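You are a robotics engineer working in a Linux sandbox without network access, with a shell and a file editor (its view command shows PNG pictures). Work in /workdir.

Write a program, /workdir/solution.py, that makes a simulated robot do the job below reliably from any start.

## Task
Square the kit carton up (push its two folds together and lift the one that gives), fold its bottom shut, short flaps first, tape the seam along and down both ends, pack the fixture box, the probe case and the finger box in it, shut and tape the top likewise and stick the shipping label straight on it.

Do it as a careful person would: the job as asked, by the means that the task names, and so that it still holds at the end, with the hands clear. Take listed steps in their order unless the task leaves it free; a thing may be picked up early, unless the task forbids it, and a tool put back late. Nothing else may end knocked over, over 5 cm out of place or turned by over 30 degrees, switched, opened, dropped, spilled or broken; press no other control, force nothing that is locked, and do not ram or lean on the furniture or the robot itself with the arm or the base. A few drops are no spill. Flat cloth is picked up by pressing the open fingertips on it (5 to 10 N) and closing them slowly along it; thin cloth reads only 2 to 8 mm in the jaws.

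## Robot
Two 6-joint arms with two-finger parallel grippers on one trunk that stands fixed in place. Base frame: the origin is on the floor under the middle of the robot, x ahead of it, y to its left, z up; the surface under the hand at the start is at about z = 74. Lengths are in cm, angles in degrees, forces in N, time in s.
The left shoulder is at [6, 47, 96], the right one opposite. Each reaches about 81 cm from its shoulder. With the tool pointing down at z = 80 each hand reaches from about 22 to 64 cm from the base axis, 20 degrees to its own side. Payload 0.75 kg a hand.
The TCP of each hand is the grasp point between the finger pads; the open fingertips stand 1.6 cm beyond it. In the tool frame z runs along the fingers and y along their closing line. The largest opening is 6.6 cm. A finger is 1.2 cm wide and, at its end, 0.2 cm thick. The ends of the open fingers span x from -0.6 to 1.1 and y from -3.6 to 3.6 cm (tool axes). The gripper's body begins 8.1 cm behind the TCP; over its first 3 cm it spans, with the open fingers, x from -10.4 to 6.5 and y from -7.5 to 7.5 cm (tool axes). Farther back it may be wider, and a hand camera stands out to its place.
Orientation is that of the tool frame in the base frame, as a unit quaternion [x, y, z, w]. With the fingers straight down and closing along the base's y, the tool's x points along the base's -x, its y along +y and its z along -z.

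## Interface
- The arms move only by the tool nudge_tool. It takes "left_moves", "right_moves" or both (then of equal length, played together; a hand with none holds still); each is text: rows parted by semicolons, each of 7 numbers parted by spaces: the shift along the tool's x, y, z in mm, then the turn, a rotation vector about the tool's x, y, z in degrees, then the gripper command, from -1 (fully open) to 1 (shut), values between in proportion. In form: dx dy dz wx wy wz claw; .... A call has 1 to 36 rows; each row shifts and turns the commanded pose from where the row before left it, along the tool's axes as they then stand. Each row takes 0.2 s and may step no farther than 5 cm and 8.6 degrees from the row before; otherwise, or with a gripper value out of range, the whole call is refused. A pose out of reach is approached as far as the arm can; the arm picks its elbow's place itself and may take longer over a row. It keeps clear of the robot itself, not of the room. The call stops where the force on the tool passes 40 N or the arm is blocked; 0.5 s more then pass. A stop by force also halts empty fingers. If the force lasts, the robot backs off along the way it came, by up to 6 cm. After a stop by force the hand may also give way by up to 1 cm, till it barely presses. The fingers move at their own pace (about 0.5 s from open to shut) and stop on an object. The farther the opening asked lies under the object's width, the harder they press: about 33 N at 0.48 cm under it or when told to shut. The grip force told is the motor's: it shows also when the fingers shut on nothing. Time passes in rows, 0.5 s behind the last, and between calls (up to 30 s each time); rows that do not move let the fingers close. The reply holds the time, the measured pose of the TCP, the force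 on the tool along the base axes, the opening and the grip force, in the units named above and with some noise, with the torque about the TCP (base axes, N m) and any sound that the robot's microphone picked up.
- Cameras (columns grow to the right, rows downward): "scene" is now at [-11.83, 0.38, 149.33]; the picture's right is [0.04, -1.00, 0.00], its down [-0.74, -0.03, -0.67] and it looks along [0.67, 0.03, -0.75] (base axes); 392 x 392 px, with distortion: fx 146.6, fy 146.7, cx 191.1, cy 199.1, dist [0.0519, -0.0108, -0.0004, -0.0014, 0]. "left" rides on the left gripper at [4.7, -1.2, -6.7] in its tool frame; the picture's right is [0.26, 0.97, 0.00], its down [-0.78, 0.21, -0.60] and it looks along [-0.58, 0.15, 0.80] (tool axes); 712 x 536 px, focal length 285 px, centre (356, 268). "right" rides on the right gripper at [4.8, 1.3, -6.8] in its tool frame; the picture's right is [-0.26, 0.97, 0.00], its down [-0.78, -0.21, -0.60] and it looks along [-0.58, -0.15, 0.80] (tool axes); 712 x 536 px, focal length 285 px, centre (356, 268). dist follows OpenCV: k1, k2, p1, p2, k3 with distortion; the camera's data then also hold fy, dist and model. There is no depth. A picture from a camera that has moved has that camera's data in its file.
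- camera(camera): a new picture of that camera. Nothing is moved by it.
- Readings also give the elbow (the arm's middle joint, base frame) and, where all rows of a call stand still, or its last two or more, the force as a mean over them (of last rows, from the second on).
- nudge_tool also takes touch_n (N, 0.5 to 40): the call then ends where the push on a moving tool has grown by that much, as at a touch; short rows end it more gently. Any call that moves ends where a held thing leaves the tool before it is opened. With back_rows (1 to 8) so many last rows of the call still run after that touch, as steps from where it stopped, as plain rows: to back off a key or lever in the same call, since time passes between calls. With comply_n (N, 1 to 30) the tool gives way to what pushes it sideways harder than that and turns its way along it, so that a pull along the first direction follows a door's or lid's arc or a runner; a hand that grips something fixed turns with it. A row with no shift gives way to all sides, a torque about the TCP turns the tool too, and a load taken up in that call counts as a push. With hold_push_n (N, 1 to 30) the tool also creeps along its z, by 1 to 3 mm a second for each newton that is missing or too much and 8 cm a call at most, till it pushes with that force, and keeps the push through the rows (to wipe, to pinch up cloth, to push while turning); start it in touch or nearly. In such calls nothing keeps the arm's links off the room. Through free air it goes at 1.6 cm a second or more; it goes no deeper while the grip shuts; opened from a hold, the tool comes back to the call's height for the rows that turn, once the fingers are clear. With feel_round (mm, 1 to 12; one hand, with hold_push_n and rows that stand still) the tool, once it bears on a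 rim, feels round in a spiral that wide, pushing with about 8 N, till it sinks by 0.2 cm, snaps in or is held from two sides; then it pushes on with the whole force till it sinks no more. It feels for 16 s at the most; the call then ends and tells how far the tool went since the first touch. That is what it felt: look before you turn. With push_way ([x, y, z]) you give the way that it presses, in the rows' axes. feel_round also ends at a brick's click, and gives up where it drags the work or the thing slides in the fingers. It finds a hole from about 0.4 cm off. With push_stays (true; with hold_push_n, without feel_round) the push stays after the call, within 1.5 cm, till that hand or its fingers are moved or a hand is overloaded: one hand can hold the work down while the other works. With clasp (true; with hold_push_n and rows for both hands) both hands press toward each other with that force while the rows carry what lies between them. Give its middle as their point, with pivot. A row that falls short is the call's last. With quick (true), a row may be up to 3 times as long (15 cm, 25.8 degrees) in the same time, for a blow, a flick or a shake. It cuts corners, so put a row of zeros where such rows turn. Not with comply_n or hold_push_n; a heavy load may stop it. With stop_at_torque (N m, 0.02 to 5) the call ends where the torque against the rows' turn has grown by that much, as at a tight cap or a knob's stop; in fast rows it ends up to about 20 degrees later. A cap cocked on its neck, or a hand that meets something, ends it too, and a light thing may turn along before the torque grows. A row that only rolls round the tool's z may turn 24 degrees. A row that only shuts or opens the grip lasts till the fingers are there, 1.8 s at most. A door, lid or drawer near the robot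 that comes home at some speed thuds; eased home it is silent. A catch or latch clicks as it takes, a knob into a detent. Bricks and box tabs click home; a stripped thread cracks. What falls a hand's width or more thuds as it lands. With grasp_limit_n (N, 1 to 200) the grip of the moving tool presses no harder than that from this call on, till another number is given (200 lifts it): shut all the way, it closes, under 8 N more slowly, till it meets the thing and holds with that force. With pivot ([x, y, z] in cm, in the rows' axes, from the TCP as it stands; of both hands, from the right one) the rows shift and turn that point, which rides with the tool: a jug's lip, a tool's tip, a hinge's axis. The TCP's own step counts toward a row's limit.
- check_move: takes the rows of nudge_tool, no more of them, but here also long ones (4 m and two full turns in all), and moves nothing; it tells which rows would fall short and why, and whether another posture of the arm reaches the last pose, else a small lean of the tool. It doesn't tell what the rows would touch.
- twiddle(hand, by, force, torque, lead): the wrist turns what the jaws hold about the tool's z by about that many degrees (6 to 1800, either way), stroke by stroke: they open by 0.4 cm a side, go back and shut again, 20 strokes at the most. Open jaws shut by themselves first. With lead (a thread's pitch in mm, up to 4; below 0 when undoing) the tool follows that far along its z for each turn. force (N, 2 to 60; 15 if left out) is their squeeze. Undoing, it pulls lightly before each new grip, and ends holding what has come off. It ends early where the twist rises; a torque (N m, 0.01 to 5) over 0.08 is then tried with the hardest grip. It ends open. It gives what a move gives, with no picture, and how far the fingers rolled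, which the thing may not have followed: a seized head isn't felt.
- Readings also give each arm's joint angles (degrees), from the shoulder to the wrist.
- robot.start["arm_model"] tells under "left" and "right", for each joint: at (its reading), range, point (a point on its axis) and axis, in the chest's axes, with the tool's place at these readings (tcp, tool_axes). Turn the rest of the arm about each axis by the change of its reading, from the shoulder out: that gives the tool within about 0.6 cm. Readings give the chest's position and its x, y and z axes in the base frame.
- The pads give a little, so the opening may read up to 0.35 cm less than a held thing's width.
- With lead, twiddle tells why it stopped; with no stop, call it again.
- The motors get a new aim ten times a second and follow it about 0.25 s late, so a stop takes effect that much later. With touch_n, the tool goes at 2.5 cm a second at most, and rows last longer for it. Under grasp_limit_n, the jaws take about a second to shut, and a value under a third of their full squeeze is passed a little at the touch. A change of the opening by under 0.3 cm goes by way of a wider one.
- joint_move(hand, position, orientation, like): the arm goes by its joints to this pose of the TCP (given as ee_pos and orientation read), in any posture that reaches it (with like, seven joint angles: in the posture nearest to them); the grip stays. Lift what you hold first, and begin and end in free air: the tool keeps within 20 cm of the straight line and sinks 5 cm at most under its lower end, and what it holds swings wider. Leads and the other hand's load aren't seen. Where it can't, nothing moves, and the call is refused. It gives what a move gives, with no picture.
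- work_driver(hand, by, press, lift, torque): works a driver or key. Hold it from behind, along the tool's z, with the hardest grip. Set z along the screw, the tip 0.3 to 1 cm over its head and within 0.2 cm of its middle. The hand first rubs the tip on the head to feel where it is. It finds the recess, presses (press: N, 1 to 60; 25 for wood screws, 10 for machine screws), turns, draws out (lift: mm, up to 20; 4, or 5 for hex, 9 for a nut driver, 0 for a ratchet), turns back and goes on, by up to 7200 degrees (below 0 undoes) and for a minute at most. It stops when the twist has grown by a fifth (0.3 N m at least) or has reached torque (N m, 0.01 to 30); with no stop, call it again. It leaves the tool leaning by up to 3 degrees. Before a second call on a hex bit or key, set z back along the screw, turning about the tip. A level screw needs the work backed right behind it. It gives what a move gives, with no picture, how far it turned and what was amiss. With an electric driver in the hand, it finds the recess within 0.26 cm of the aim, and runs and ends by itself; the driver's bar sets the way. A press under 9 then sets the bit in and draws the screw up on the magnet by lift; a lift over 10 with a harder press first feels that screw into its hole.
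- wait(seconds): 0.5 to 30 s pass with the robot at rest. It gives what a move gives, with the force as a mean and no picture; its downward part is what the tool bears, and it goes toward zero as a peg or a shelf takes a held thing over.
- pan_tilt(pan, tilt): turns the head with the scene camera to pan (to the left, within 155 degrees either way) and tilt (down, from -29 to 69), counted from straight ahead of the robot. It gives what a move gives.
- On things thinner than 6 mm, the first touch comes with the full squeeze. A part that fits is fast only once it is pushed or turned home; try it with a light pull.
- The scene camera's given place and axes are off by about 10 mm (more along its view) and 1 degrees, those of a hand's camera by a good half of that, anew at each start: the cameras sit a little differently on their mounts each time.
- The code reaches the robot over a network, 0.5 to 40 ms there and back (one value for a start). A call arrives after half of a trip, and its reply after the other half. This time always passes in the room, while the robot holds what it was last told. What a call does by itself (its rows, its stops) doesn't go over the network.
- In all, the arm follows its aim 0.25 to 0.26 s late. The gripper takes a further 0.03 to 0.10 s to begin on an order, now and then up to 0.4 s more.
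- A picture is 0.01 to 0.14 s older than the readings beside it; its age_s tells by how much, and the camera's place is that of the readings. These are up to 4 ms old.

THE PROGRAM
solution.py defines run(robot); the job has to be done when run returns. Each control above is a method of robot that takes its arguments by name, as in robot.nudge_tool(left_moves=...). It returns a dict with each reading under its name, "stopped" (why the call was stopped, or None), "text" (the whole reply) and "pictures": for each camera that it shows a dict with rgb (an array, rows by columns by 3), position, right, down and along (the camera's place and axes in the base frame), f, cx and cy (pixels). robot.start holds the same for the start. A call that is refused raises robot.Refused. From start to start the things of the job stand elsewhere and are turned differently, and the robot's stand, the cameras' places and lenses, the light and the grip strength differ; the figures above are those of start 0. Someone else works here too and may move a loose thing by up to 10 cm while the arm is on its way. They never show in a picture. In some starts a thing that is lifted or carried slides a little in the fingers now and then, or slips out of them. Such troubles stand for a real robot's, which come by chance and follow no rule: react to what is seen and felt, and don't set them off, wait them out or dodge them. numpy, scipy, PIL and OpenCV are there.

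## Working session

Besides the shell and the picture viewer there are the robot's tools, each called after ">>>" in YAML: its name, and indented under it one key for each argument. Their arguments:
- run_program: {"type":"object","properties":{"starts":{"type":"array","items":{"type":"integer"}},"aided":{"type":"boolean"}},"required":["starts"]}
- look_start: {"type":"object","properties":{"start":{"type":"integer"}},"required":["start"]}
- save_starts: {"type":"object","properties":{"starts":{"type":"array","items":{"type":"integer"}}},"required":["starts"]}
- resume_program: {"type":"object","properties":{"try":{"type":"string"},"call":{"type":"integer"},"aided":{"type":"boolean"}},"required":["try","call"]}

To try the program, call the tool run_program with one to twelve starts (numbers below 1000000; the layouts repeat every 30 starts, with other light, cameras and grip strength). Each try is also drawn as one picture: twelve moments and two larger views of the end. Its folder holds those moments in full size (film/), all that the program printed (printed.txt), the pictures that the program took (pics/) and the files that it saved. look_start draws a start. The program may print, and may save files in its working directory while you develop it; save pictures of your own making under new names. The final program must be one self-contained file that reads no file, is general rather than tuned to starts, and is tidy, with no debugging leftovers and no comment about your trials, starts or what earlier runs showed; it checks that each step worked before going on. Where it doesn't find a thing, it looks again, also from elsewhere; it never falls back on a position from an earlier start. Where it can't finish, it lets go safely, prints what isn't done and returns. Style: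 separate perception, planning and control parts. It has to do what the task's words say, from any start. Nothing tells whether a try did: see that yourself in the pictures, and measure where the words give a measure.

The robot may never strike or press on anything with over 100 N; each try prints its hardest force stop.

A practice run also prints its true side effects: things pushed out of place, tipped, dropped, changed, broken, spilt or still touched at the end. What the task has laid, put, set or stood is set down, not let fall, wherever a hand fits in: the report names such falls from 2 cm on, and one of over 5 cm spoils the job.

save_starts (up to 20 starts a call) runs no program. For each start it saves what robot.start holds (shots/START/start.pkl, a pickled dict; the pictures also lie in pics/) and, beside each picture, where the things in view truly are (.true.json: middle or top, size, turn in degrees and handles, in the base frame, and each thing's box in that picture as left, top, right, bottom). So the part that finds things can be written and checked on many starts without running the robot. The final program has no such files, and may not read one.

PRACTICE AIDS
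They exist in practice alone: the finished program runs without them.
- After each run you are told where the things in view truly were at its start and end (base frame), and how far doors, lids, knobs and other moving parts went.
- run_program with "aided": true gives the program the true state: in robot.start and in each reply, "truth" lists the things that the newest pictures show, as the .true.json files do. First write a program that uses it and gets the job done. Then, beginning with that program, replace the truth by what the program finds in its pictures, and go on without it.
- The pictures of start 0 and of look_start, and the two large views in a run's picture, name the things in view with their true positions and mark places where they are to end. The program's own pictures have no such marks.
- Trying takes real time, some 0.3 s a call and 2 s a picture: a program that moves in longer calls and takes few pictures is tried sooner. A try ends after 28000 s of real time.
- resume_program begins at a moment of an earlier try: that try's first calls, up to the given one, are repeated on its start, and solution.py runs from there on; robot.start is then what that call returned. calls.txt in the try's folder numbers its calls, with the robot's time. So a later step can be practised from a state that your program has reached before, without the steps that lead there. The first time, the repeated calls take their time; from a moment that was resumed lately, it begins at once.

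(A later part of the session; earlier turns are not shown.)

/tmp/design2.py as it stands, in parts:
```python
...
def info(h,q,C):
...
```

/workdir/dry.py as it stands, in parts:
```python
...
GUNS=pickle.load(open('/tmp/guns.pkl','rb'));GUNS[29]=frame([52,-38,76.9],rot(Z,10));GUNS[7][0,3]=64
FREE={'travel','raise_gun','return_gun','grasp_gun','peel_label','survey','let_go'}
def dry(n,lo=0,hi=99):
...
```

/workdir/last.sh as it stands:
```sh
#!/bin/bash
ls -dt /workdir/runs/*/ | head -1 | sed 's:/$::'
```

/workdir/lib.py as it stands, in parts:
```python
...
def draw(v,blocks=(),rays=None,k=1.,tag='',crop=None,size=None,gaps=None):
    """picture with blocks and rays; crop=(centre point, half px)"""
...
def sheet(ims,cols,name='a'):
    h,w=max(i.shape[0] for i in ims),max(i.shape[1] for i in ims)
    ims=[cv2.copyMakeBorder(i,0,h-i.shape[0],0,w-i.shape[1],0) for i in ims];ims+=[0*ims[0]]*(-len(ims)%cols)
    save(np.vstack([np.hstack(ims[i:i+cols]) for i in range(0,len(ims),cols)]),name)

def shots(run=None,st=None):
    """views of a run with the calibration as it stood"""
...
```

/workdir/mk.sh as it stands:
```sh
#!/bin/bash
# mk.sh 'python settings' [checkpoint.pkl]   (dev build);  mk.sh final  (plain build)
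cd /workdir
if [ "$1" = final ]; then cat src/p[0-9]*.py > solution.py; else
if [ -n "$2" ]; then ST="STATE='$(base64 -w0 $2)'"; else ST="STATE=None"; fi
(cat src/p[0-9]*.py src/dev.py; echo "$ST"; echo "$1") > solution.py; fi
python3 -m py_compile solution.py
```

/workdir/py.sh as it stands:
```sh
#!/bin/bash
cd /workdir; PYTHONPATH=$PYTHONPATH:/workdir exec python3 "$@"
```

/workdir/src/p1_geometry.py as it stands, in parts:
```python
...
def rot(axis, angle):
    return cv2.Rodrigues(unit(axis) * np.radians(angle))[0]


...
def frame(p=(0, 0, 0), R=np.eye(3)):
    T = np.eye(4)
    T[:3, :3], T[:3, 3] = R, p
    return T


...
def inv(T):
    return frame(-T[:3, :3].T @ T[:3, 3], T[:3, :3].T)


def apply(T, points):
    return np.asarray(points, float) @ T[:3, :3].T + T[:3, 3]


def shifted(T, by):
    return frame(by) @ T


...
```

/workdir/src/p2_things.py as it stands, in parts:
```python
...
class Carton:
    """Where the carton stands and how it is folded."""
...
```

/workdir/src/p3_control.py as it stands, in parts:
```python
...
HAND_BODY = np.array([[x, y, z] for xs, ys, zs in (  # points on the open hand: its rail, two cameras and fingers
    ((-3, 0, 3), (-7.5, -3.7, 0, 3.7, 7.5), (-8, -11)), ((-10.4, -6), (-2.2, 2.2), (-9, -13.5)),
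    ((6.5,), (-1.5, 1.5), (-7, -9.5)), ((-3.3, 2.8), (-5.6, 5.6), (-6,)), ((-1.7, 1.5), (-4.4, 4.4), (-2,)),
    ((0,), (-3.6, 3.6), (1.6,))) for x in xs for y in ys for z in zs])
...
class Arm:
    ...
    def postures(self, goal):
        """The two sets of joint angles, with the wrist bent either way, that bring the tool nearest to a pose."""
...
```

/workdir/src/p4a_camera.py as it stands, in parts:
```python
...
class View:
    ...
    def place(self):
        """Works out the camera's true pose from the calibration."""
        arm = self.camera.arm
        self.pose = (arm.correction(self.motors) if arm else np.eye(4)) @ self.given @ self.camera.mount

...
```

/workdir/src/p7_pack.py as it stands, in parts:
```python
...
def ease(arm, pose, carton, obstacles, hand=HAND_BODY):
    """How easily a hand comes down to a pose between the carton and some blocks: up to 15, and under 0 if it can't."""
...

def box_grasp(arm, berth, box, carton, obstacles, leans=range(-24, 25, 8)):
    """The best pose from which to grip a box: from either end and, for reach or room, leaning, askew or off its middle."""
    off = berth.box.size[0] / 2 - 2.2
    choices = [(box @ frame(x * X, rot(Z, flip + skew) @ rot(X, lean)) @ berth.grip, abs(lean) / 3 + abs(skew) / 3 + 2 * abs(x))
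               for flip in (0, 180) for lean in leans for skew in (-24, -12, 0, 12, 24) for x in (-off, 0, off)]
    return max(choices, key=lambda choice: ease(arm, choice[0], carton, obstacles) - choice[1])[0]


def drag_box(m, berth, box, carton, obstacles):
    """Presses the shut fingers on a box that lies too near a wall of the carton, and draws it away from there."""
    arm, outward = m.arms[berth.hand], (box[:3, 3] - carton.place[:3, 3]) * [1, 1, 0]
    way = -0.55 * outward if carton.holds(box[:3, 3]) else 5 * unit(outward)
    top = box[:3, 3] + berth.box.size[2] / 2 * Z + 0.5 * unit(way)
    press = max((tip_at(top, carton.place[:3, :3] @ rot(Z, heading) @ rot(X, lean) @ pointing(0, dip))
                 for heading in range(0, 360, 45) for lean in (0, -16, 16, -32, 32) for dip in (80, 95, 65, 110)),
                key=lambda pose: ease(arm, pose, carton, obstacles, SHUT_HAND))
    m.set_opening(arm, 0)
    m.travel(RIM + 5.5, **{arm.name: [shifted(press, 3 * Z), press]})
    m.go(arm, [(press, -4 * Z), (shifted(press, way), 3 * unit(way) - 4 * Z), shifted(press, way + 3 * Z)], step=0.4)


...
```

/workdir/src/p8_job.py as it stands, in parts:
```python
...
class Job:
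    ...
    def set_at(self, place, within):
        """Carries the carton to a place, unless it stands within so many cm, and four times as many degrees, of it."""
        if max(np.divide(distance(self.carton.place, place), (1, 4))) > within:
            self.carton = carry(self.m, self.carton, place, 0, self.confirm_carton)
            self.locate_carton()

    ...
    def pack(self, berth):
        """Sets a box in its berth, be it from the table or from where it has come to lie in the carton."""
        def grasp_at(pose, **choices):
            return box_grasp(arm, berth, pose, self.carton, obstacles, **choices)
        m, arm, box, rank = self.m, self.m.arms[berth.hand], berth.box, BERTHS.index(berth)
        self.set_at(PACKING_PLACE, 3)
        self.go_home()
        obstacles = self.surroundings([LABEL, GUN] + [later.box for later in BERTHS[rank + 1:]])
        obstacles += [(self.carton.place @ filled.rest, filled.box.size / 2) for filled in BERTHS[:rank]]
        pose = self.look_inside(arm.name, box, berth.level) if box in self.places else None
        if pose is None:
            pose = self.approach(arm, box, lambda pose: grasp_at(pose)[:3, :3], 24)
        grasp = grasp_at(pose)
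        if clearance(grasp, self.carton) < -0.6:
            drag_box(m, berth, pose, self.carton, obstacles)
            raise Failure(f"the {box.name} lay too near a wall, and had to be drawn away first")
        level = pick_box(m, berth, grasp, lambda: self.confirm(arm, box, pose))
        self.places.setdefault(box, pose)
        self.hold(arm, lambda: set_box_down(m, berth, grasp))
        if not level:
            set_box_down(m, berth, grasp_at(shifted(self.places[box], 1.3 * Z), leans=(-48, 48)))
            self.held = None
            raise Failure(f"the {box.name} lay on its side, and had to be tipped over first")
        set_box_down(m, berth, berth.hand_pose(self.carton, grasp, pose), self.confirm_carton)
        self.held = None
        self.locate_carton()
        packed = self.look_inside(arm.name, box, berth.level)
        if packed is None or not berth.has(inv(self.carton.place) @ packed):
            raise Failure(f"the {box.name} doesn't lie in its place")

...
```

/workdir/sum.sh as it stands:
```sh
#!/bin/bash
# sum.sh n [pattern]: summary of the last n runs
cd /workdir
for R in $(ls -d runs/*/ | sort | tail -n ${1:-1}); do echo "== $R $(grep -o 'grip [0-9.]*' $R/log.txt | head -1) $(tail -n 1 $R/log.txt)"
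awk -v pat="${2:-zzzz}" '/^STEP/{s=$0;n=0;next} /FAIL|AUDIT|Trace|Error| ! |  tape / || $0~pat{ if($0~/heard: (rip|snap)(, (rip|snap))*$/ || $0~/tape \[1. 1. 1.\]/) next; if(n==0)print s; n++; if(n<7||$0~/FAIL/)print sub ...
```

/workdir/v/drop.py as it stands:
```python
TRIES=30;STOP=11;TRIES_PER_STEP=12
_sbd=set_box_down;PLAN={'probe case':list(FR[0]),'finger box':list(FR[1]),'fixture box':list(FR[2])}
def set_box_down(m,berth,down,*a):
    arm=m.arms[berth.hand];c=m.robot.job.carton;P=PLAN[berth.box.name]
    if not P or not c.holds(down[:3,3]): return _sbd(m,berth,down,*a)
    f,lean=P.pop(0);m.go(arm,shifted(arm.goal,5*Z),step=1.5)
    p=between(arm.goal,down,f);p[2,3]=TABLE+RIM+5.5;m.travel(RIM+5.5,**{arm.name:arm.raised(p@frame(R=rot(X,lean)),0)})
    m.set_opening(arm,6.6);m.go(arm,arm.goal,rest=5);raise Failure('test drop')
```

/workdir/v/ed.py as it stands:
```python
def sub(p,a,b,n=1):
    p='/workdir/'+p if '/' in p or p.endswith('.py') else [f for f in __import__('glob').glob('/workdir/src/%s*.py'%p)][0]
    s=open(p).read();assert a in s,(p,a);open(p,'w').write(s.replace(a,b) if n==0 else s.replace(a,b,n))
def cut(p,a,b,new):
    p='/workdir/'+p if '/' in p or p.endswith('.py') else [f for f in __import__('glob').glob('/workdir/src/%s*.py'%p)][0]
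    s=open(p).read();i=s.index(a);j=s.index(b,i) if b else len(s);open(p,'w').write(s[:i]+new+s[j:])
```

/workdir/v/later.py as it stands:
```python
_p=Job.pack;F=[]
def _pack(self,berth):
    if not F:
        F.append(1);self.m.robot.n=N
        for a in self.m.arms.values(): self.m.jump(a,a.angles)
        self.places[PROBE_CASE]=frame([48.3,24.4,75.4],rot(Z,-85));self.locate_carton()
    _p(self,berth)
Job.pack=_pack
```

>>> resume_program:
  try: "078_start12"
  call: 379
  aided: true

```text
start 12: the program ran to its end; ended at 2103 s after 1115 calls; force stops 0; side effects: pk fixture was dropped, not set down; pk probes was dropped, not set down; fixture box was let fall 18 cm into its place; probe case was let fall 21 cm into its place; picture: runs/079_start12/film.png
truly, at the start (base frame, cm): kit carton middle [48.0, -1.5, 74.2], turned -90.0 degrees; fixture box middle [39.3, 33.2, 76.2], turned 90.0 degrees; kit carton inside top [43.5, -1.5, 82.8], turned -90.0 degrees; probe case middle [48.1, 24.8, 75.4], turned -85.0 degrees; finger box middle [39.5, -42.3, 75.7], turned -85.0 degrees; shipping label middle [63.4, 25.6, 81.5], turned -68.0 degrees; kit carton left bottom flap middle [39.0, 2.0, 74.9], turned to 0.0 degrees (shut 90.0, open 0.0); kit carton front bottom flap middle [38.6, -1.5, 74.2], turned to 0.0 degrees (shut 90.0, open 0.0); kit carton left wall middle [48.0, 2.0, 74.9], turned to 2.0 degrees (shut 90.0, open 0.0); kit carton back bottom flap middle [38.6, -18.5, 75.2], turned to 0.0 degrees (shut 90.0, open 0.0); kit carton left top flap middle [57.0, 2.0, 74.9], turned to 0.0 degrees (shut 90.0, open 0.0); kit carton back wall middle [48.0, -18.5, 75.2], turned to 178.0 degrees (shut 90.0, open 0.0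); kit carton front top flap middle [57.4, -1.5, 74.2], turned to 0.0 degrees (shut 90.0, open 0.0); label feeder middle [65.8, 26.6, 77.7], turned -68.0 degrees; kit carton back top flap middle [57.4, -18.5, 75.2], turned to 0.0 degrees (shut 90.0, open 0.0)
truly, at the end (base frame, cm): kit carton middle [46.9, -3.7, 79.2], turned -94.0 degrees; fixture box middle [41.7, 25.1, 76.7], turned -53.0 degrees; probe case middle [34.6, -4.1, 76.1], turned 82.0 degrees; finger box middle [40.7, -2.6, 77.4], turned 96.0 degrees; shipping label middle [63.4, 25.6, 81.5], turned -68.0 degrees; kit carton left wall middle [39.0, 8.7, 79.2], turned to 87.8 degrees (shut 90.0, open 0.0); kit carton left top flap middle [38.9, 8.6, 88.2], turned to 1.4 degrees (shut 90.0, open 0.0); kit carton left bottom flap middle [38.9, 4.4, 74.5], turned to 89.7 degrees (shut 90.0, open 0.0); kit carton right top flap middle [37.4, -15.7, 88.2], turned to -0.2 degrees (shut 90.0, open 0.0); label feeder middle [65.8, 26.6, 77.7], turned -68.0 degrees; kit carton front bottom flap middle [42.6, -3.4, 74.2], turned to 90.0 degrees (shut 90.0, open 0.0); kit carton back bottom flap middle [33.8, -3.5, 74.2], turned to 90.0 degrees (shut 90.0, open 0.0); kit carton front top flap middle [47.9, -3.8, 88.5], turned to -14.1 degrees (shut 90.0, open 0.0); kit carton back wall middle [29.5, -3.3, 79.2], turned to 92.2 degrees (shut 90.0, open 0.0); kit carton right wall middle [37.4, -15.6, 79.2], turned to 87.8 degrees (shut 90.0, open 0.0); kit carton back top flap middle [28.4, -3.2, 88.5], turned to -14.7 degrees (shut 90.0, open 0.0)
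truly, parts that move: kit carton left bottom flap turns from 90 (shut) to 0 (open) degrees: 0 at the start, 0 to 90 on the way, 89.7 at the end; kit carton front bottom flap turns from 90 (shut) to 0 (open) degrees: 0 at the start, 0 to 90.2 on the way, 90 at the end; kit carton left wall turns from 90 (shut) to 0 (open) degrees: 2 at the start, 2 to 87.8 on the way, 87.8 at the end; kit carton back bottom flap turns from 90 (shut) to 0 (open) degrees: 0 at the start, 0 to 90.1 on the way, 90 at the end; kit carton left top flap turns from 90 (shut) to 0 (open) degrees: 0 at the start, 0 to 1.4 on the way, 1.4 at the end; kit carton back wall turns from 90 (shut) to 0 (open) degrees: 178 at the start, 92.2 to 178 on the way, 92.2 at the end; kit carton front top flap turns from 90 (shut) to 0 (open) degrees: 0 at the start, -14.4 to 0 on the way, -14.1 at the end; kit carton back top flap turns from 90 (shut) to 0 (open) degrees: 0 at the start, -15 to 0 on the way, -14.7 at the end
Trying to pack the probe case: the probe case lay too near a wall, and had to be drawn away first.
Trying to pack the finger box: test drop.
Trying to pack the finger box: the finger box has been moved.
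Trying to pack the fixture box: test drop.
Trying to pack the fixture box: the robot refused a move (it found no way there; nothing moved).
Trying to pack the fixture box: the robot refused a move (it found no way there; nothing moved).
Trying to pack the fixture box: the robot refused a move (it found no way there; nothing moved).
Trying to pack the fixture box: the robot refused a move (it found no way there; nothing moved).
Trying to pack the fixture box: the robot refused a move (it found no way there; nothing moved).
Trying to pack the fixture box: the robot refused a move (it found no way there; nothing moved).
Trying to pack the fixture box: the robot refused a move (it found no way there; nothing moved).
Trying to pack the fixture box: the robot refused a move (it found no way there; nothing moved).
Trying to pack the fixture box: the robot refused a move (it found no way there; nothing moved).
Trying to pack the fixture box: the robot refused a move (it found no way there; nothing moved).
Trying to pack the fixture box: the robot refused a move (it found no way there; nothing moved).
Not done: pack the fixture box; fold the top's short flaps; shut and tape the top; set the carton straight; stick the label on; rub the label down; withdraw the hands.
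```

```bash
cd /workdir && grep -vE "fit|tape gun|scene|AUDIT|STEP|r p\[" $(./last.sh)/log.txt | cut -c1-110 | head -n 50
```

```text
  inside probe case 0.54 [-5.9  2.7  2.2] 90 | true (array([-6.2,  3.2,  2.1]), 90.0, 176)
     #405 drag_box l p[35.4 -0.8 81.9] e[ 0.7 0.2 -0.1] 1d F[ 6 -5 -2] w0.0 | bb=90 bt=-15 fb=90 ft=-14 lb=90 
FAIL the probe case lay too near a wall, and had to be drawn away first
  inside probe case 0.70 [-4.7  2.   2.2] 89 | true (array([-4.6,  1.9,  2. ]), 89.0, 177)
  #443 see probe case hand 0.50 [33.9 -0.8 76.2] 84 t0 | ([34.0, -0.5, 76.0], 85.0, 177)
  inside probe case 0.70 [-2.4 -0.6  2.2] 91 | true (array([-2.4, -0.5,  2.1]), 91.0, 180)
  #491 see finger box hand 0.73 [ 38.6 -42.3  75.7] -85 t0 | ([39.2, -41.9, 75.7], -84.0, 0)
  #495 see finger box hand 0.60 [ 38.7 -42.4  75.7] -84 t0 | ([39.2, -41.9, 75.7], -84.0, 0)
   #505 ! heard: thud
FAIL test drop
  inside finger box 0.69 [-4.6 -7.8  2.5] -65 | true (array([-5. , -7.3,  5.5]), 115.0, 106)
  #539 see finger box hand 0.24 [32.4 -9.9 76.5] -63 t0 | ([32.9, -9.7, 79.5], 111.0, 106)
FAIL the finger box has been moved
  inside finger box 0.69 [-4.6 -7.8  2.5] -65 | true (array([-5. , -7.3,  5.5]), 115.0, 106)
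  #573 see finger box hand 0.34 [ 32.6 -10.3  76.5] -73 t0 | ([32.9, -9.7, 79.5], 111.0, 106)
  inside finger box 0.82 [2.4 1.  2.5] -80 | true (array([2.4, 1.1, 3.4]), 100.0, 145)
  #621 see fixture box hand 0.69 [39.5 33.4 76.2] 88 t0 | ([39.0, 33.8, 76.2], 90.0, 0)
  #625 see fixture box hand 0.31 [39.7 33.2 76.2] 88 t0 | ([39.0, 33.8, 76.2], 90.0, 0)
   #638 ! heard: thud
FAIL test drop
  inside fixture box 0.00 [-8.  -7.3  6.5] 54 | true (array([ 0.8, 29.3,  2.7]), -51.0, 90)
  inside fixture box 0.00 [-9.4 -6.8  6.5] 54 | true (array([ 0.8, 29.3,  2.7]), -51.0, 90)
  #693 see fixture box hand 0.47 [41.5 24.8 76.2] -56 t0 | ([41.0, 25.7, 76.7], -55.0, 90)
  #693 see fixture box hand 0.75 [41.3 25.5 76.8] -56 t0 | ([41.0, 25.7, 76.7], -55.0, 90)
  #700 see fixture box hand 0.41 [41.1 25.  76.8] -56 t0 | ([41.0, 25.7, 76.7], -55.0, 90)
FAIL the robot refused a move (it found no way there; nothing moved)
  inside fixture box 0.00 [-7.8 -7.9  6.5] 54 | true (array([ 0.8, 29.2,  2.7]), -51.0, 90)
  inside fixture box 0.00 [-9.3 -6.8  6.5] 54 | true (array([ 0.8, 29.2,  2.7]), -51.0, 90)
  #768 see fixture box hand 0.47 [41.5 24.6 76.2] -56 t0 | ([41.0, 25.6, 76.7], -55.0, 90)
  #768 see fixture box hand 0.76 [41.4 25.3 76.8] -56 t0 | ([41.0, 25.6, 76.7], -55.0, 90)
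  #774 see fixture box hand 0.41 [41.2 25.  76.8] -55 t0 | ([41.0, 25.6, 76.7], -55.0, 90)
FAIL the robot refused a move (it found no way there; nothing moved)
  inside fixture box 0.00 [-7.9 -7.   6.5] 54 | true (array([ 0.7, 29.2,  2.7]), -51.0, 90)
  inside fixture box 0.00 [-9.3 -6.8  6.5] 54 | true (array([ 0.7, 29.2,  2.7]), -51.0, 90)
  #848 see fixture box hand 0.47 [41.4 24.6 76.2] -56 t0 | ([40.9, 25.6, 76.7], -55.0, 90)
  #848 see fixture box hand 0.75 [41.2 25.3 76.8] -56 t0 | ([40.9, 25.6, 76.7], -55.0, 90)
  #853 see fixture box hand 0.43 [41.  24.8 76.8] -56 t0 | ([40.9, 25.6, 76.7], -55.0, 90)
FAIL the robot refused a move (it found no way there; nothing moved)
  inside fixture box 0.00 [-8.  -7.   6.5] 54 | true (array([ 0.7, 29.1,  2.7]), -51.0, 90)
  inside fixture box 0.00 [-9.4 -6.8  6.5] 54 | true (array([ 0.7, 29.1,  2.7]), -51.0, 90)
  #924 see fixture box hand 0.45 [41.4 24.5 76.2] -56 t0 | ([40.9, 25.5, 76.7], -55.0, 90)
  #924 see fixture box hand 0.76 [41.2 25.2 76.8] -56 t0 | ([40.9, 25.5, 76.7], -55.0, 90)
  #929 see fixture box hand 0.41 [41.  24.8 76.8] -55 t0 | ([40.9, 25.5, 76.7], -55.0, 90)
FAIL the robot refused a move (it found no way there; nothing moved)
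  inside fixture box 0.00 [-7.9 -7.   6.5] 54 | true (array([ 0.6, 28.9,  2.7]), -50.0, 90)
  inside fixture box 0.00 [-9.3 -6.8  6.5] 54 | true (array([ 0.6, 28.9,  2.7]), -50.0, 90)
  #995 see fixture box hand 0.51 [42.  24.8 76.2] -56 t0 | ([40.8, 25.3, 76.7], -54.0, 90)
  #995 see fixture box hand 0.75 [41.2 25.  76.8] -56 t0 | ([40.8, 25.3, 76.7], -54.0, 90)
  #1000 see fixture box hand 0.41 [41.  24.6 76.8] -55 t0 | ([40.8, 25.3, 76.7], -54.0, 90)
FAIL the robot refused a move (it found no way there; nothing moved)
```

```bash
cd /workdir && cat > e.py <<'E'
from ed import *
sub('p7',', leans=range(-24, 25, 8)):','):')
sub('p7','for lean in leans for skew','for lean in range(-24, 25, 8) for skew')
sub('p7','''def drag_box''','''def tipping_pose(arm, berth, place, carton, obstacles):
    """The pose from which a box that is held on its side is let go, on its edge, to sink flat at a free place."""
    ends = apply(inv(berth.grip), [[x * berth.box.size[0], y, z] for x in (-0.5, 0.5) for y in (-2.5, 2.5) for z in (-2, 2)])
    return max((place @ frame(1.3 * Z, rot(Z, turn) @ rot(X, lean)) @ berth.grip for turn in range(0, 360, 30) for lean in (-48, 48)),
               key=lambda pose: ease(arm, pose, carton, obstacles, np.r_[HAND_BODY, ends]) - abs(arm.postures(pose)[0][3:]).sum() / 50)


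def drag_box''')
sub('p8','''        def grasp_at(pose, **choices):
            return box_grasp(arm, berth, pose, self.carton, obstacles, **choices)''','''        def grasp_at(pose):
            return box_grasp(arm, berth, pose, self.carton, obstacles)''')
sub('p8','grasp_at(shifted(self.places[box], 1.3 * Z), leans=(-48, 48))','tipping_pose(arm, berth, self.places[box], self.carton, obstacles)')
sub('p7','way = -0.55 * outward','way = -0.7 * outward')
E
PYTHONPATH=v python3 e.py; grep -n "STEP 10" runs/079_start12/log.txt | sed -n 2p; sed -i 's/self.places\[PROBE_CASE\]=frame(\[48.3,24.4,75.4\],rot(Z,-85))/self.places[FIXTURE_BOX]=frame([39.5,33.4,76.25],rot(Z,88))/' v/later.py; ls runs/079_start12/*.pkl
```

```text
51:STEP 10 pack the fixture box call 651 t=1050
runs/079_start12/ck_10.pkl
runs/079_start12/ck_8.pkl
runs/079_start12/ck_9.pkl
runs/079_start12/pics.pkl
```

```bash
cd /workdir && ./mk.sh "N=651;FR=[[],[],[]]
$(cat v/drop.py v/later.py)
TRIES=3" runs/079_start12/ck_10.pkl
```

```text
(no output)
```

>>> resume_program:
  try: "079_start12"
  call: 651
  aided: true

```text
start 12: the program ran to its end; ended at 1258 s after 168 calls; force stops 0; side effects: pk probes was dropped, not set down; probe case was let fall 21 cm into its place; picture: runs/080_start12/film.png
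truly, at the start (base frame, cm): kit carton middle [48.0, -1.5, 74.2], turned -90.0 degrees; fixture box middle [39.3, 33.2, 76.2], turned 90.0 degrees; kit carton inside top [43.5, -1.5, 82.8], turned -90.0 degrees; probe case middle [48.1, 24.8, 75.4], turned -85.0 degrees; finger box middle [39.5, -42.3, 75.7], turned -85.0 degrees; shipping label middle [63.4, 25.6, 81.5], turned -68.0 degrees; kit carton left bottom flap middle [39.0, 2.0, 74.9], turned to 0.0 degrees (shut 90.0, open 0.0); kit carton front bottom flap middle [38.6, -1.5, 74.2], turned to 0.0 degrees (shut 90.0, open 0.0); kit carton left wall middle [48.0, 2.0, 74.9], turned to 2.0 degrees (shut 90.0, open 0.0); kit carton back bottom flap middle [38.6, -18.5, 75.2], turned to 0.0 degrees (shut 90.0, open 0.0); kit carton left top flap middle [57.0, 2.0, 74.9], turned to 0.0 degrees (shut 90.0, open 0.0); kit carton back wall middle [48.0, -18.5, 75.2], turned to 178.0 degrees (shut 90.0, open 0.0); kit carton front top flap middle [57.4, -1.5, 74.2], turned to 0.0 degrees (shut 90.0, open 0.0); label feeder middle [65.8, 26.6, 77.7], turned -68.0 degrees; kit carton back top flap middle [57.4, -18.5, 75.2], turned to 0.0 degrees (shut 90.0, open 0.0)
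truly, at the end (base frame, cm): kit carton middle [46.9, -3.7, 79.2], turned -94.0 degrees; fixture box middle [40.7, -3.8, 80.2], turned -4.0 degrees; probe case middle [34.6, -4.2, 76.1], turned 82.0 degrees; finger box middle [40.2, -2.7, 76.3], turned 91.0 degrees; shipping label middle [63.4, 25.6, 81.5], turned -68.0 degrees; kit carton back top flap middle [28.4, -3.2, 88.5], turned to -14.7 degrees (shut 90.0, open 0.0); kit carton left top flap middle [39.0, 8.6, 88.2], turned to 1.4 degrees (shut 90.0, open 0.0); kit carton right top flap middle [37.4, -15.7, 88.2], turned to -0.2 degrees (shut 90.0, open 0.0); kit carton front top flap middle [47.9, -3.8, 88.5], turned to -14.1 degrees (shut 90.0, open 0.0); kit carton back wall middle [29.5, -3.3, 79.2], turned to 92.2 degrees (shut 90.0, open 0.0); kit carton left wall middle [39.0, 8.7, 79.2], turned to 87.8 degrees (shut 90.0, open 0.0); kit carton right wall middle [37.4, -15.6, 79.2], turned to 87.8 degrees (shut 90.0, open 0.0); kit carton left bottom flap middle [38.9, 4.4, 74.5], turned to 89.7 degrees (shut 90.0, open 0.0); kit carton back bottom flap middle [33.8, -3.5, 74.2], turned to 90.0 degrees (shut 90.0, open 0.0); kit carton front bottom flap middle [42.6, -3.4, 74.2], turned to 90.0 degrees (shut 90.0, open 0.0); kit carton right bottom flap middle [37.5, -11.3, 74.5], turned to 89.7 degrees (shut 90.0, open 0.0)
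truly, parts that move: kit carton left bottom flap turns from 90 (shut) to 0 (open) degrees: 0 at the start, 0 to 89.9 on the way, 89.7 at the end; kit carton front bottom flap turns from 90 (shut) to 0 (open) degrees: 0 at the start, 0 to 90 on the way, 90 at the end; kit carton left wall turns from 90 (shut) to 0 (open) degrees: 2 at the start, 2 to 87.8 on the way, 87.8 at the end; kit carton back bottom flap turns from 90 (shut) to 0 (open) degrees: 0 at the start, 0 to 90.1 on the way, 90 at the end; kit carton left top flap turns from 90 (shut) to 0 (open) degrees: 0 at the start, 0 to 1.4 on the way, 1.4 at the end; kit carton back wall turns from 90 (shut) to 0 (open) degrees: 178 at the start, 92.2 to 178 on the way, 92.2 at the end; kit carton front top flap turns from 90 (shut) to 0 (open) degrees: 0 at the start, -14.3 to 0 on the way, -14.1 at the end; kit carton back top flap turns from 90 (shut) to 0 (open) degrees: 0 at the start, -14.8 to 0 on the way, -14.7 at the end
Trying to pack the fixture box: the fixture box lay on its side, and had to be tipped over first.
```

```bash
cd /workdir && grep -vE "fit|tape gun|scene|STEP|r p\[" $(./last.sh)/log.txt | cut -c1-110 | head -n 30
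```

```text
  inside fixture box 0.00 [-8.  -6.7  6.5] 54 | true (array([ 0.8, 29.3,  2.7]), -51.0, 90)
  inside fixture box 0.00 [-9.3 -6.8  6.5] 54 | true (array([ 0.8, 29.3,  2.7]), -51.0, 90)
  #701 see fixture box hand 0.46 [41.5 24.8 76.2] -56 t0 | ([41.0, 25.7, 76.7], -55.0, 90)
  #701 see fixture box hand 0.77 [41.3 25.4 76.8] -56 t0 | ([41.0, 25.7, 76.7], -55.0, 90)
  #709 see fixture box hand 0.44 [41.  25.  76.8] -57 t0 | ([41.0, 25.7, 76.7], -55.0, 90)
FAIL the fixture box lay on its side, and had to be tipped over first
  inside fixture box 0.00 [-8.  -6.7  6.5] 54 | true (array([-1.5, 35.4,  2.2]), -6.0, 180)
  inside fixture box 0.00 [-9.4 -6.8  6.5] 54 | true (array([-1.5, 35.4,  2.2]), -6.0, 180)
  #781 see fixture box hand 0.77 [39.6 31.5 76.2] -11 t0 | ([39.2, 31.9, 76.2], -10.0, 180)
  #789 see fixture box hand 0.39 [39.3 31.6 76.2] -11 t0 | ([39.2, 31.9, 76.2], -10.0, 180)
  inside fixture box 0.79 [2.4 0.  6.5] -1 | true (array([ 2.5, -0.1,  6.2]), 0.0, 177)
END before 11 call 819
calls 819 t 1258.1 cpu 32
```

```bash
cd /workdir
sed -i "s/FREE={'travel',/FREE={'travel','pinch_label',/" dry.py; cat dry.py | cut -c1-210 | sed -n 44,90p; ./mk.sh 'TRIES=6' && echo built
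```

```text
                    q=a.goal_angles;T=a.forward(q);w=(1-a.claw)*3.3
                    if w==0: w=2.2 if 'seal' in fn else S['held']
                    r[h+'_ee_pos']=T[:3,3];r[h+'_orientation']=Rotation.from_matrix(T[:3,:3]).as_quat();r[h+'_joint angles']=np.insert(q,2,0);r[h+'_gripper_width']=w
                return r
            return f
    def row(a,goal,push):
        a.goal,a.goal_angles,a.push=goal,a.inverse(goal,a.goal_angles),push;S['rows'][a.name].append(a.goal_angles);return ''
    Arm.row=row;Sight.view=lambda s,n:None
    def ft(v,th,mid,span,allowed=None):
        if span[1]==52: return poses[th.name],1
        S['held']=th.size[1];S['box']=th.name
        if th is LABEL and mid[2]>83: return job.carton.place@frame([LABEL_OFFSET,0,job.carton.lid],rot(Z,-90)),1
        return poses[th.name],1
    G.update(find_thing=ft,find_inside=lambda v,b,c,l:(c.place@[x for x in BERTHS if x.box is b][0].rest,1),fit_carton=lambda V,g,l=6:(g[0],1),search=lambda v,t,g,*a:(g,1),tape_shows=lambda *a:[1],**FAKES)
    job=Job(Fake());t=T['kit carton'];job.carton=Carton(on_table(*t['centre'][:2],t['yaw']+90)@frame(-HALF_WIDTH*Y))
    for a in job.m.arms.values(): job.m.jump(a,HOME)
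    for k,(name,step) in list(enumerate(job.steps()))[1:hi+1]:
        S['step']=str(k)
        try: step()
        except Failure as e: print(n,k,'FAIL',e)
        if name.startswith('pack'): obst.pop(name[9:])
        if 'short' in name: job.carton=replace(job.carton,place=shifted(job.carton.place,[1.2,.8,0])@frame(R=rot(Z,1)))
    return {k:v for k,v in worst.items() if v[0]<1}
FAKES={}
if __name__=='__main__':
    from multiprocessing import Pool
    N=eval(sys.argv[1]);ar=[int(x) for x in sys.argv[2:]];O=collections.defaultdict(list)
    for n,w in zip(N,Pool(2).starmap(dry,[(n,*ar) for n in N])):
        for k,v in w.items(): O[k].append((round(v[0],1),n,*v[1:]))
    for k in sorted([k for k in O if not('gun' in k[0] and 'leaflet' in k[1])],key=lambda k:(int(k[0].split()[0]) if k[0][0]!=' ' else 0,k)):
        v=sorted(O[k],key=lambda x:x[0]);print(*k,'|',' '.join('%s:%s'%(x[1],x[0]) for x in v[:6]),'(%d)'%len(v),*v[0][2:])
built
```

>>> run_program:
  starts: [1,25,3,14]
  aided: true

```text
start 1: the program ran to its end; ended at 1245 s after 742 calls; force stops 0; side effects: none; picture: runs/081_start1/film.png
truly, at the start (base frame, cm): kit carton middle [43.0, 3.5, 74.2], turned -90.0 degrees; fixture box middle [30.1, 26.3, 76.2], turned 98.0 degrees; kit carton inside top [38.5, 3.5, 82.8], turned -90.0 degrees; probe case middle [63.9, 19.1, 75.4], turned -93.0 degrees; finger box middle [35.7, -32.4, 75.7], turned -115.0 degrees; shipping label middle [50.7, 30.0, 81.5], turned -88.0 degrees; kit carton back bottom flap middle [33.6, -13.5, 75.2], turned to 0.0 degrees (shut 90.0, open 0.0); kit carton back wall middle [43.0, -13.5, 75.2], turned to 178.0 degrees (shut 90.0, open 0.0); label feeder middle [53.3, 30.1, 77.7], turned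 -88.0 degrees; kit carton left wall middle [43.0, 7.0, 74.9], turned to 2.0 degrees (shut 90.0, open 0.0); kit carton left bottom flap middle [34.0, 7.0, 74.9], turned to 0.0 degrees (shut 90.0, open 0.0); kit carton front bottom flap middle [33.6, 3.5, 74.2], turned to 0.0 degrees (shut 90.0, open 0.0); kit carton left top flap middle [52.0, 7.0, 74.9], turned to 0.0 degrees (shut 90.0, open 0.0); kit carton back top flap middle [52.4, -13.5, 75.2], turned to 0.0 degrees (shut 90.0, open 0.0); kit carton front top flap middle [52.4, 3.5, 74.2], turned to 0.0 degrees (shut 90.0, open 0.0)
truly, at the end (base frame, cm): kit carton middle [48.5, -3.3, 79.2], turned -76.0 degrees; shipping label middle [36.1, -6.8, 84.5], turned -167.0 degrees; kit carton right top flap middle [42.0, -13.4, 83.9], turned to 90.8 degrees (shut 90.0, open 0.0); kit carton right wall middle [43.2, -17.6, 79.2], turned to 87.7 degrees (shut 90.0, open 0.0); kit carton back top flap middle [36.0, -7.1, 84.3], turned to 90.0 degrees (shut 90.0, open 0.0); kit carton back wall middle [31.9, -8.2, 79.2], turned to 92.3 degrees (shut 90.0, open 0.0); kit carton left wall middle [37.2, 6.1, 79.2], turned to 87.7 degrees (shut 90.0, open 0.0); kit carton front top flap middle [44.3, -4.4, 84.3], turned to 90.3 degrees (shut 90.0, open 0.0); label feeder middle [53.3, 30.1, 77.7], turned -88.0 degrees; kit carton left top flap middle [38.4, 1.9, 83.9], turned to 90.3 degrees (shut 90.0, open 0.0); red tape gun middle [59.5, -38.7, 76.9], turned -1.0 degrees
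truly, parts that move: kit carton back bottom flap turns from 90 (shut) to 0 (open) degrees: 0 at the start, -5.3 to 90.3 on the way, 90 at the end; kit carton back wall turns from 90 (shut) to 0 (open) degrees: 178 at the start, 87.9 to 178 on the way, 92.3 at the end; kit carton left wall turns from 90 (shut) to 0 (open) degrees: 2 at the start, 2 to 92.1 on the way, 87.7 at the end; kit carton left bottom flap turns from 90 (shut) to 0 (open) degrees: 0 at the start, 0 to 172 on the way, 89.8 at the end; kit carton front bottom flap turns from 90 (shut) to 0 (open) degrees: 0 at the start, -1.4 to 90.4 on the way, 90 at the end; kit carton left top flap turns from 90 (shut) to 0 (open) degrees: 0 at the start, 0 to 172 on the way, 90.3 at the end; kit carton back top flap turns from 90 (shut) to 0 (open) degrees: 0 at the start, -35.3 to 90.3 on the way, 90 at the end; kit carton front top flap turns from 90 (shut) to 0 (open) degrees: 0 at the start, -35 to 90.3 on the way, 90.3 at the end
Trying to pack the fixture box: the fixture box has been moved.
Trying to pack the fixture box: the fixture box has been moved.
The carton is packed, taped and labelled.

start 25: the program ran to its end; ended at 1692 s after 939 calls; force stops 0; side effects: none; picture: runs/081_start25/film.png
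truly, at the start (base frame, cm): kit carton middle [38.0, 3.5, 74.2], turned -90.0 degrees; fixture box middle [27.6, 34.0, 76.2], turned 169.0 degrees; kit carton inside top [33.5, 3.5, 82.8], turned -90.0 degrees; probe case middle [36.0, 24.8, 75.4], turned 174.0 degrees; finger box middle [24.4, -29.8, 75.7], turned -84.0 degrees; shipping label middle [53.1, 30.4, 81.5], turned -120.0 degrees; kit carton back wall middle [38.0, -13.5, 75.2], turned to 178.0 degrees (shut 90.0, open 0.0); kit carton back bottom flap middle [28.6, -13.5, 75.2], turned to 0.0 degrees (shut 90.0, open 0.0); label feeder middle [55.4, 29.1, 77.7], turned -120.0 degrees; kit carton back top flap middle [47.4, -13.5, 75.2], turned to 0.0 degrees (shut 90.0, open 0.0); kit carton front bottom flap middle [28.6, 3.5, 74.2], turned to 0.0 degrees (shut 90.0, open 0.0); kit carton left wall middle [38.0, 7.0, 74.9], turned to 2.0 degrees (shut 90.0, open 0.0); kit carton left bottom flap middle [29.0, 7.0, 74.9], turned to 0.0 degrees (shut 90.0, open 0.0); kit carton front top flap middle [47.4, 3.5, 74.2], turned to 0.0 degrees (shut 90.0, open 0.0); kit carton left top flap middle [47.0, 7.0, 74.9], turned to 0.0 degrees (shut 90.0, open 0.0); red tape gun middle [42.8, -33.9, 76.9], turned 18.0 degrees
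truly, at the end (base frame, cm): kit carton middle [43.5, -5.6, 79.2], turned -41.0 degrees; shipping label middle [53.1, 30.4, 81.5], turned -120.0 degrees; kit carton left top flap middle [32.2, -7.1, 83.9], turned to 90.5 degrees (shut 90.0, open 0.0); kit carton back top flap middle [35.4, -15.9, 84.3], turned to 90.1 degrees (shut 90.0, open 0.0); kit carton front top flap middle [40.6, -8.8, 84.3], turned to 90.3 degrees (shut 90.0, open 0.0); kit carton left wall middle [28.8, -4.4, 79.2], turned to 87.7 degrees (shut 90.0, open 0.0); kit carton back wall middle [32.6, -19.1, 79.2], turned to 92.3 degrees (shut 90.0, open 0.0); kit carton right top flap middle [43.9, -17.6, 83.9], turned to 90.6 degrees (shut 90.0, open 0.0); kit carton right wall middle [47.2, -20.3, 79.2], turned to 87.7 degrees (shut 90.0, open 0.0); red tape gun middle [44.6, -35.4, 76.9], turned 3.0 degrees
truly, parts that move: kit carton back wall turns from 90 (shut) to 0 (open) degrees: 178 at the start, 87.9 to 178 on the way, 92.3 at the end; kit carton back bottom flap turns from 90 (shut) to 0 (open) degrees: 0 at the start, -4.6 to 90.3 on the way, 90 at the end; kit carton back top flap turns from 90 (shut) to 0 (open) degrees: 0 at the start, -36.5 to 90.3 on the way, 90.1 at the end; kit carton front bottom flap turns from 90 (shut) to 0 (open) degrees: 0 at the start, -1.4 to 90.4 on the way, 90 at the end; kit carton left wall turns from 90 (shut) to 0 (open) degrees: 2 at the start, 2 to 92.1 on the way, 87.7 at the end; kit carton left bottom flap turns from 90 (shut) to 0 (open) degrees: 0 at the start, 0 to 172 on the way, 89.8 at the end; kit carton front top flap turns from 90 (shut) to 0 (open) degrees: 0 at the start, -35.1 to 90.3 on the way, 90.3 at the end; kit carton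 left top flap turns from 90 (shut) to 0 (open) degrees: 0 at the start, 0 to 172 on the way, 90.5 at the end
Trying to shut and tape the top: the tape doesn't cover the seam and both ends.
Trying to shut and tape the top: the tape doesn't cover the seam and both ends.
Trying to shut and tape the top: the tape doesn't cover the seam and both ends.
Trying to shut and tape the top: the tape doesn't cover the seam and both ends.
Trying to shut and tape the top: the tape doesn't cover the seam and both ends.
Not done: shut and tape the top; set the carton straight; stick the label on; rub the label down; withdraw the hands.

start 3: the program ran to its end; ended at 1097 s after 627 calls; force stops 0; side effects: none; picture: runs/081_start3/film.png
truly, at the start (base frame, cm): kit carton middle [48.0, 3.5, 74.2], turned -90.0 degrees; fixture box middle [37.4, 35.9, 76.2], turned -64.0 degrees; kit carton inside top [43.5, 3.5, 82.8], turned -90.0 degrees; probe case middle [51.0, 30.9, 75.4], turned 86.0 degrees; finger box middle [36.3, -34.0, 75.7], turned -88.0 degrees; shipping label middle [62.3, 26.9, 81.5], turned -125.0 degrees; kit carton back bottom flap middle [38.6, -13.5, 75.2], turned to 0.0 degrees (shut 90.0, open 0.0); kit carton left bottom flap middle [39.0, 7.0, 74.9], turned to 0.0 degrees (shut 90.0, open 0.0); kit carton front bottom flap middle [38.6, 3.5, 74.2], turned to 0.0 degrees (shut 90.0, open 0.0); kit carton back wall middle [48.0, -13.5, 75.2], turned to 178.0 degrees (shut 90.0, open 0.0); kit carton left wall middle [48.0, 7.0, 74.9], turned to 2.0 degrees (shut 90.0, open 0.0); kit carton back top flap middle [57.4, -13.5, 75.2], turned to 0.0 degrees (shut 90.0, open 0.0); kit carton left top flap middle [57.0, 7.0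, 74.9], turned to 0.0 degrees (shut 90.0, open 0.0); label feeder middle [64.4, 25.4, 77.7], turned -125.0 degrees; kit carton front top flap middle [57.4, 3.5, 74.2], turned to 0.0 degrees (shut 90.0, open 0.0)
truly, at the end (base frame, cm): kit carton middle [49.4, -4.4, 79.2], turned -78.0 degrees; shipping label middle [36.9, -7.7, 84.5], turned -169.0 degrees; kit carton right top flap middle [42.4, -14.2, 83.8], turned to 91.3 degrees (shut 90.0, open 0.0); kit carton right wall middle [43.5, -18.4, 79.2], turned to 87.7 degrees (shut 90.0, open 0.0); kit carton back top flap middle [36.8, -7.7, 84.3], turned to 90.0 degrees (shut 90.0, open 0.0); kit carton back wall middle [32.5, -8.6, 79.2], turned to 92.3 degrees (shut 90.0, open 0.0); kit carton front top flap middle [45.2, -5.3, 84.3], turned to 90.3 degrees (shut 90.0, open 0.0); kit carton left wall middle [38.4, 5.4, 79.2], turned to 87.7 degrees (shut 90.0, open 0.0); kit carton left top flap middle [39.5, 1.2, 83.8], turned to 91.4 degrees (shut 90.0, open 0.0); red tape gun middle [55.7, -40.8, 76.9], turned -5.0 degrees; label feeder middle [64.4, 25.4, 77.7], turned -125.0 degrees
truly, parts that move: kit carton back bottom flap turns from 90 (shut) to 0 (open) degrees: 0 at the start, -4.7 to 90.3 on the way, 90 at the end; kit carton left bottom flap turns from 90 (shut) to 0 (open) degrees: 0 at the start, 0 to 172 on the way, 89.7 at the end; kit carton front bottom flap turns from 90 (shut) to 0 (open) degrees: 0 at the start, -1.4 to 90.4 on the way, 90.1 at the end; kit carton back wall turns from 90 (shut) to 0 (open) degrees: 178 at the start, 87.9 to 178 on the way, 92.3 at the end; kit carton left wall turns from 90 (shut) to 0 (open) degrees: 2 at the start, 2 to 92.1 on the way,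 87.7 at the end; kit carton back top flap turns from 90 (shut) to 0 (open) degrees: 0 at the start, -34.8 to 90.3 on the way, 90 at the end; kit carton left top flap turns from 90 (shut) to 0 (open) degrees: 0 at the start, 0 to 172 on the way, 91.4 at the end; kit carton front top flap turns from 90 (shut) to 0 (open) degrees: 0 at the start, -35.6 to 90.3 on the way, 90.3 at the end
The carton is packed, taped and labelled.

start 14: the program ran to its end; ended at 1127 s after 652 calls; force stops 0; side effects: none; picture: runs/081_start14/film.png
truly, at the start (base frame, cm): kit carton middle [38.0, 3.5, 74.2], turned -90.0 degrees; fixture box middle [34.8, 24.9, 76.2], turned -106.0 degrees; kit carton inside top [33.5, 3.5, 82.8], turned -90.0 degrees; probe case middle [37.3, 39.2, 75.4], turned 66.0 degrees; finger box middle [27.7, -32.5, 75.7], turned -82.0 degrees; shipping label middle [53.7, 28.3, 81.5], turned -117.0 degrees; kit carton back wall middle [38.0, -13.5, 75.2], turned to 178.0 degrees (shut 90.0, open 0.0); kit carton back bottom flap middle [28.6, -13.5, 75.2], turned to 0.0 degrees (shut 90.0, open 0.0); kit carton front bottom flap middle [28.6, 3.5, 74.2], turned to 0.0 degrees (shut 90.0, open 0.0); kit carton back top flap middle [47.4, -13.5, 75.2], turned to 0.0 degrees (shut 90.0, open 0.0); kit carton left wall middle [38.0, 7.0, 74.9], turned to 2.0 degrees (shut 90.0, open 0.0); kit carton left bottom flap middle [29.0, 7.0, 74.9], turned to 0.0 degrees (shut 90.0, open 0.0); kit carton front top flap middle [47.4, 3.5, 74.2], turned to 0.0 degrees (shut 90.0, open 0.0); kit carton left top flap middle [47.0, 7.0, 74.9], turned to 0.0 degrees (shut 90.0, open 0.0); red tape gun middle [48.5, -36.8, 76.9], turned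 9.0 degrees; label feeder middle [56.1, 27.1, 77.7], turned -117.0 degrees
truly, at the end (base frame, cm): kit carton middle [49.9, -4.2, 79.2], turned -78.0 degrees; shipping label middle [37.4, -7.5, 84.5], turned -169.0 degrees; kit carton right top flap middle [43.0, -14.0, 83.9], turned to 90.7 degrees (shut 90.0, open 0.0); kit carton right wall middle [44.0, -18.2, 79.2], turned to 87.7 degrees (shut 90.0, open 0.0); kit carton back top flap middle [37.3, -7.5, 84.3], turned to 90.0 degrees (shut 90.0, open 0.0); kit carton back wall middle [33.1, -8.4, 79.2], turned to 92.3 degrees (shut 90.0, open 0.0); red tape gun middle [48.8, -37.5, 76.9], turned 2.0 degrees; kit carton left wall middle [39.0, 5.7, 79.2], turned to 87.7 degrees (shut 90.0, open 0.0); kit carton front top flap middle [45.7, -5.0, 84.3], turned to 90.3 degrees (shut 90.0, open 0.0); kit carton left top flap middle [40.1, 1.5, 83.8], turned to 91.4 degrees (shut 90.0, open 0.0); label feeder middle [56.1, 27.1, 77.7], turned -117.0 degrees
truly, parts that move: kit carton back wall turns from 90 (shut) to 0 (open) degrees: 178 at the start, 87.9 to 178 on the way, 92.3 at the end; kit carton back bottom flap turns from 90 (shut) to 0 (open) degrees: 0 at the start, -4.5 to 90.3 on the way, 90 at the end; kit carton front bottom flap turns from 90 (shut) to 0 (open) degrees: 0 at the start, -1.4 to 90.4 on the way, 90 at the end; kit carton back top flap turns from 90 (shut) to 0 (open) degrees: 0 at the start, -36.5 to 90.3 on the way, 90 at the end; kit carton left wall turns from 90 (shut) to 0 (open) degrees: 2 at the start, 2 to 92.1 on the way, 87.7 at the end; kit carton left bottom flap turns from 90 (shut) to 0 (open) degrees: 0 at the start, 0 to 172 on the way, 89.7 at the end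; kit carton front top flap turns from 90 (shut) to 0 (open) degrees: 0 at the start, -34.1 to 90.3 on the way, 90.3 at the end; kit carton left top flap turns from 90 (shut) to 0 (open) degrees: 0 at the start, 0 to 172 on the way, 91.4 at the end
The carton is packed, taped and labelled.
```

```bash
cd /workdir && sed -i 's/if(\$0~\/heard/if($0~\/arms [12]\\.[0-9] apart$\/ || $0~\/margin [1-4] at.*step [0-9]$\/ || $0~\/heard/' sum.sh && ./sum.sh 4
```

```text
== runs/081_start1/ grip 20.3 calls 742 t 1244.7 cpu 85
STEP 10 pack the fixture box call 422 t=720
FAIL the fixture box has been moved
STEP 10 pack the fixture box call 460 t=764
FAIL the fixture box has been moved
STEP 12 shut and tape the top call 575 t=919
   AUDIT #587 right margin 2 at [ 49.  12. 125. -37.   2.  37.] step 16
   AUDIT #629 left margin 9 at [ 60.  24. 103.  18.   9. -20.] step 40
The carton is packed, taped and labelled.
== runs/081_start14/ grip 32.3 calls 652 t 1126.7 cpu 69
STEP 1 square the carton up call 38 t=84
   AUDIT #55 left body z 74.6
   AUDIT #58 left body z 74.6
STEP 12 shut and tape the top call 475 t=814
   AUDIT #487 right margin 2 at [ 49.  13. 126. -30.   2.  31.] step 15
   AUDIT #530 left margin 10 at [ 59.  24. 103.  37.  10. -40.] step 46
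The carton is packed, taped and labelled.
== runs/081_start25/ grip 21.5 calls 939 t 1692.3 cpu 104
STEP 4 shut and tape the bottom call 121 t=235
  tape [1.   1.   0.88]
STEP 12 shut and tape the top call 474 t=805
   AUDIT #522 left margin 9 at [ 59.  23. 104.  33.   9. -37.] step 48
  tape [1.   1.   0.12]
FAIL the tape doesn't cover the seam and both ends
STEP 12 shut and tape the top call 567 t=990
   AUDIT #611 left margin 10 at [ 58.  24. 103.  36.  10. -40.] step 45
  tape [1.   1.   0.08]
FAIL the tape doesn't cover the seam and both ends
STEP 12 shut and tape the top call 653 t=1158
   AUDIT #709 left margin 11 at [ 59.  26. 100.  30.  11. -34.] step 41
  tape [1.   1.   0.08]
FAIL the tape doesn't cover the seam and both ends
STEP 12 shut and tape the top call 749 t=1333
   AUDIT #810 left margin 9 at [ 60.  24. 103.  29.   9. -32.] step 45
  tape [1.   1.   0.04]
FAIL the tape doesn't cover the seam and both ends
STEP 12 shut and tape the top call 856 t=1529
   AUDIT #901 left margin 10 at [ 60.  26. 100.  22.  10. -25.] step 40
  tape [0.88 1.   0.04]
FAIL the tape doesn't cover the seam and both ends
Not done: shut and tape the top; set the carton straight; stick the label on; rub the label down; withdraw the hands.
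== runs/081_start3/ grip 31.8 calls 627 t 1096.6 cpu 66
STEP 12 shut and tape the top call 469 t=799
   AUDIT #481 right margin 2 at [ 49.  12. 126. -34.   2.  34.] step 17
   AUDIT #522 left margin 9 at [ 60.  24. 103.  18.   9. -19.] step 38
The carton is packed, taped and labelled.
```

```bash
cd /workdir; sed -n '/STEP 12/,/FAIL/p' runs/081_start25/log.txt | head -n 24 | grep -v AUDIT | cut -c1-150; cat > t.py <<'E'
from lib import *
V=[v for v in shots('runs/081_start25') if v.camera.arm and v.camera.arm.name=='left' and 'locate_carton' in ' '.join(v.info['by']) and v.info['carton']['turns'] in(1,3) and max(v.info['carton']['bottom' if v.info['carton']['turns']==1 else 'top'][:2])>80]
print([v.info['n'] for v in V]);ims=[]
for v in [V[0]]+[v for v in V if v.info['n']>474][::2][:3]:
    c=Carton(**v.info['carton']);p=apply(c.place,[0,12,c.lid-2]);ims.append(draw(v,crop=(p,90),size=320,tag=v.info['n']))
sheet(ims,4)
E
./py.sh t.py
```

```text
STEP 12 shut and tape the top call 474 t=805
  #479 fit 1 0.89 scene [-0.06 -0.1 ]
  #489 fit 1 0.81 (37.8 -9.9) 48.4 t3 sh89 [90 88 92 92] [90 90 92 92] | bb=90 bt=90 fb=90 ft=90 lb=90 lt=91 lw=88 rb=90 rt=91 [37.9 -9.8 79.2]
  #495 see tape gun scene 0.76 [ 45.4 -36.3  76.9] 6 t0 | ([45.0, -36.1, 76.9], 6.0, 0)
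  #500 see tape gun hand 0.70 [ 45.1 -36.   76.9] 6 t0 | ([45.0, -36.1, 76.9], 6.0, 0)
  #505 see tape gun hand 0.72 [ 45.6 -36.3  76.9] 6 t0 | ([45.0, -36.1, 76.9], 6.0, 0)
  held [0.52 0.   0.  ] [0.   1.67 0.  ]
  #514 see tape gun hand 0.71 [ 54.6 -24.8 106. ] 126 t92 | ([55.3, -25.1, 101.3], 123.0, 93)
  CK t call 514 grip 22.9
   #517 ! heard: rip
   #518 ! heard: rip, rip
   #520 ! heard: rip, rip, rip, rip
   #524 ! heard: rip, rip, rip, rip
   #526 ! heard: rip
   #527 ! heard: rip
   #528 ! heard: rip, rip
   #530 ! heard: snap
  #555 fit 2 0.82 (38.2 -10.1) 47.7 t3 sh87 [90 88 92 92] [91 88 92 92] | bt=90 ft=90 lt=91 lw=88 rt=91 [38.  -9.8 79.2]
[205, 220, 554, 566, 641, 652, 736, 748, 760, 840, 855, 932]
```

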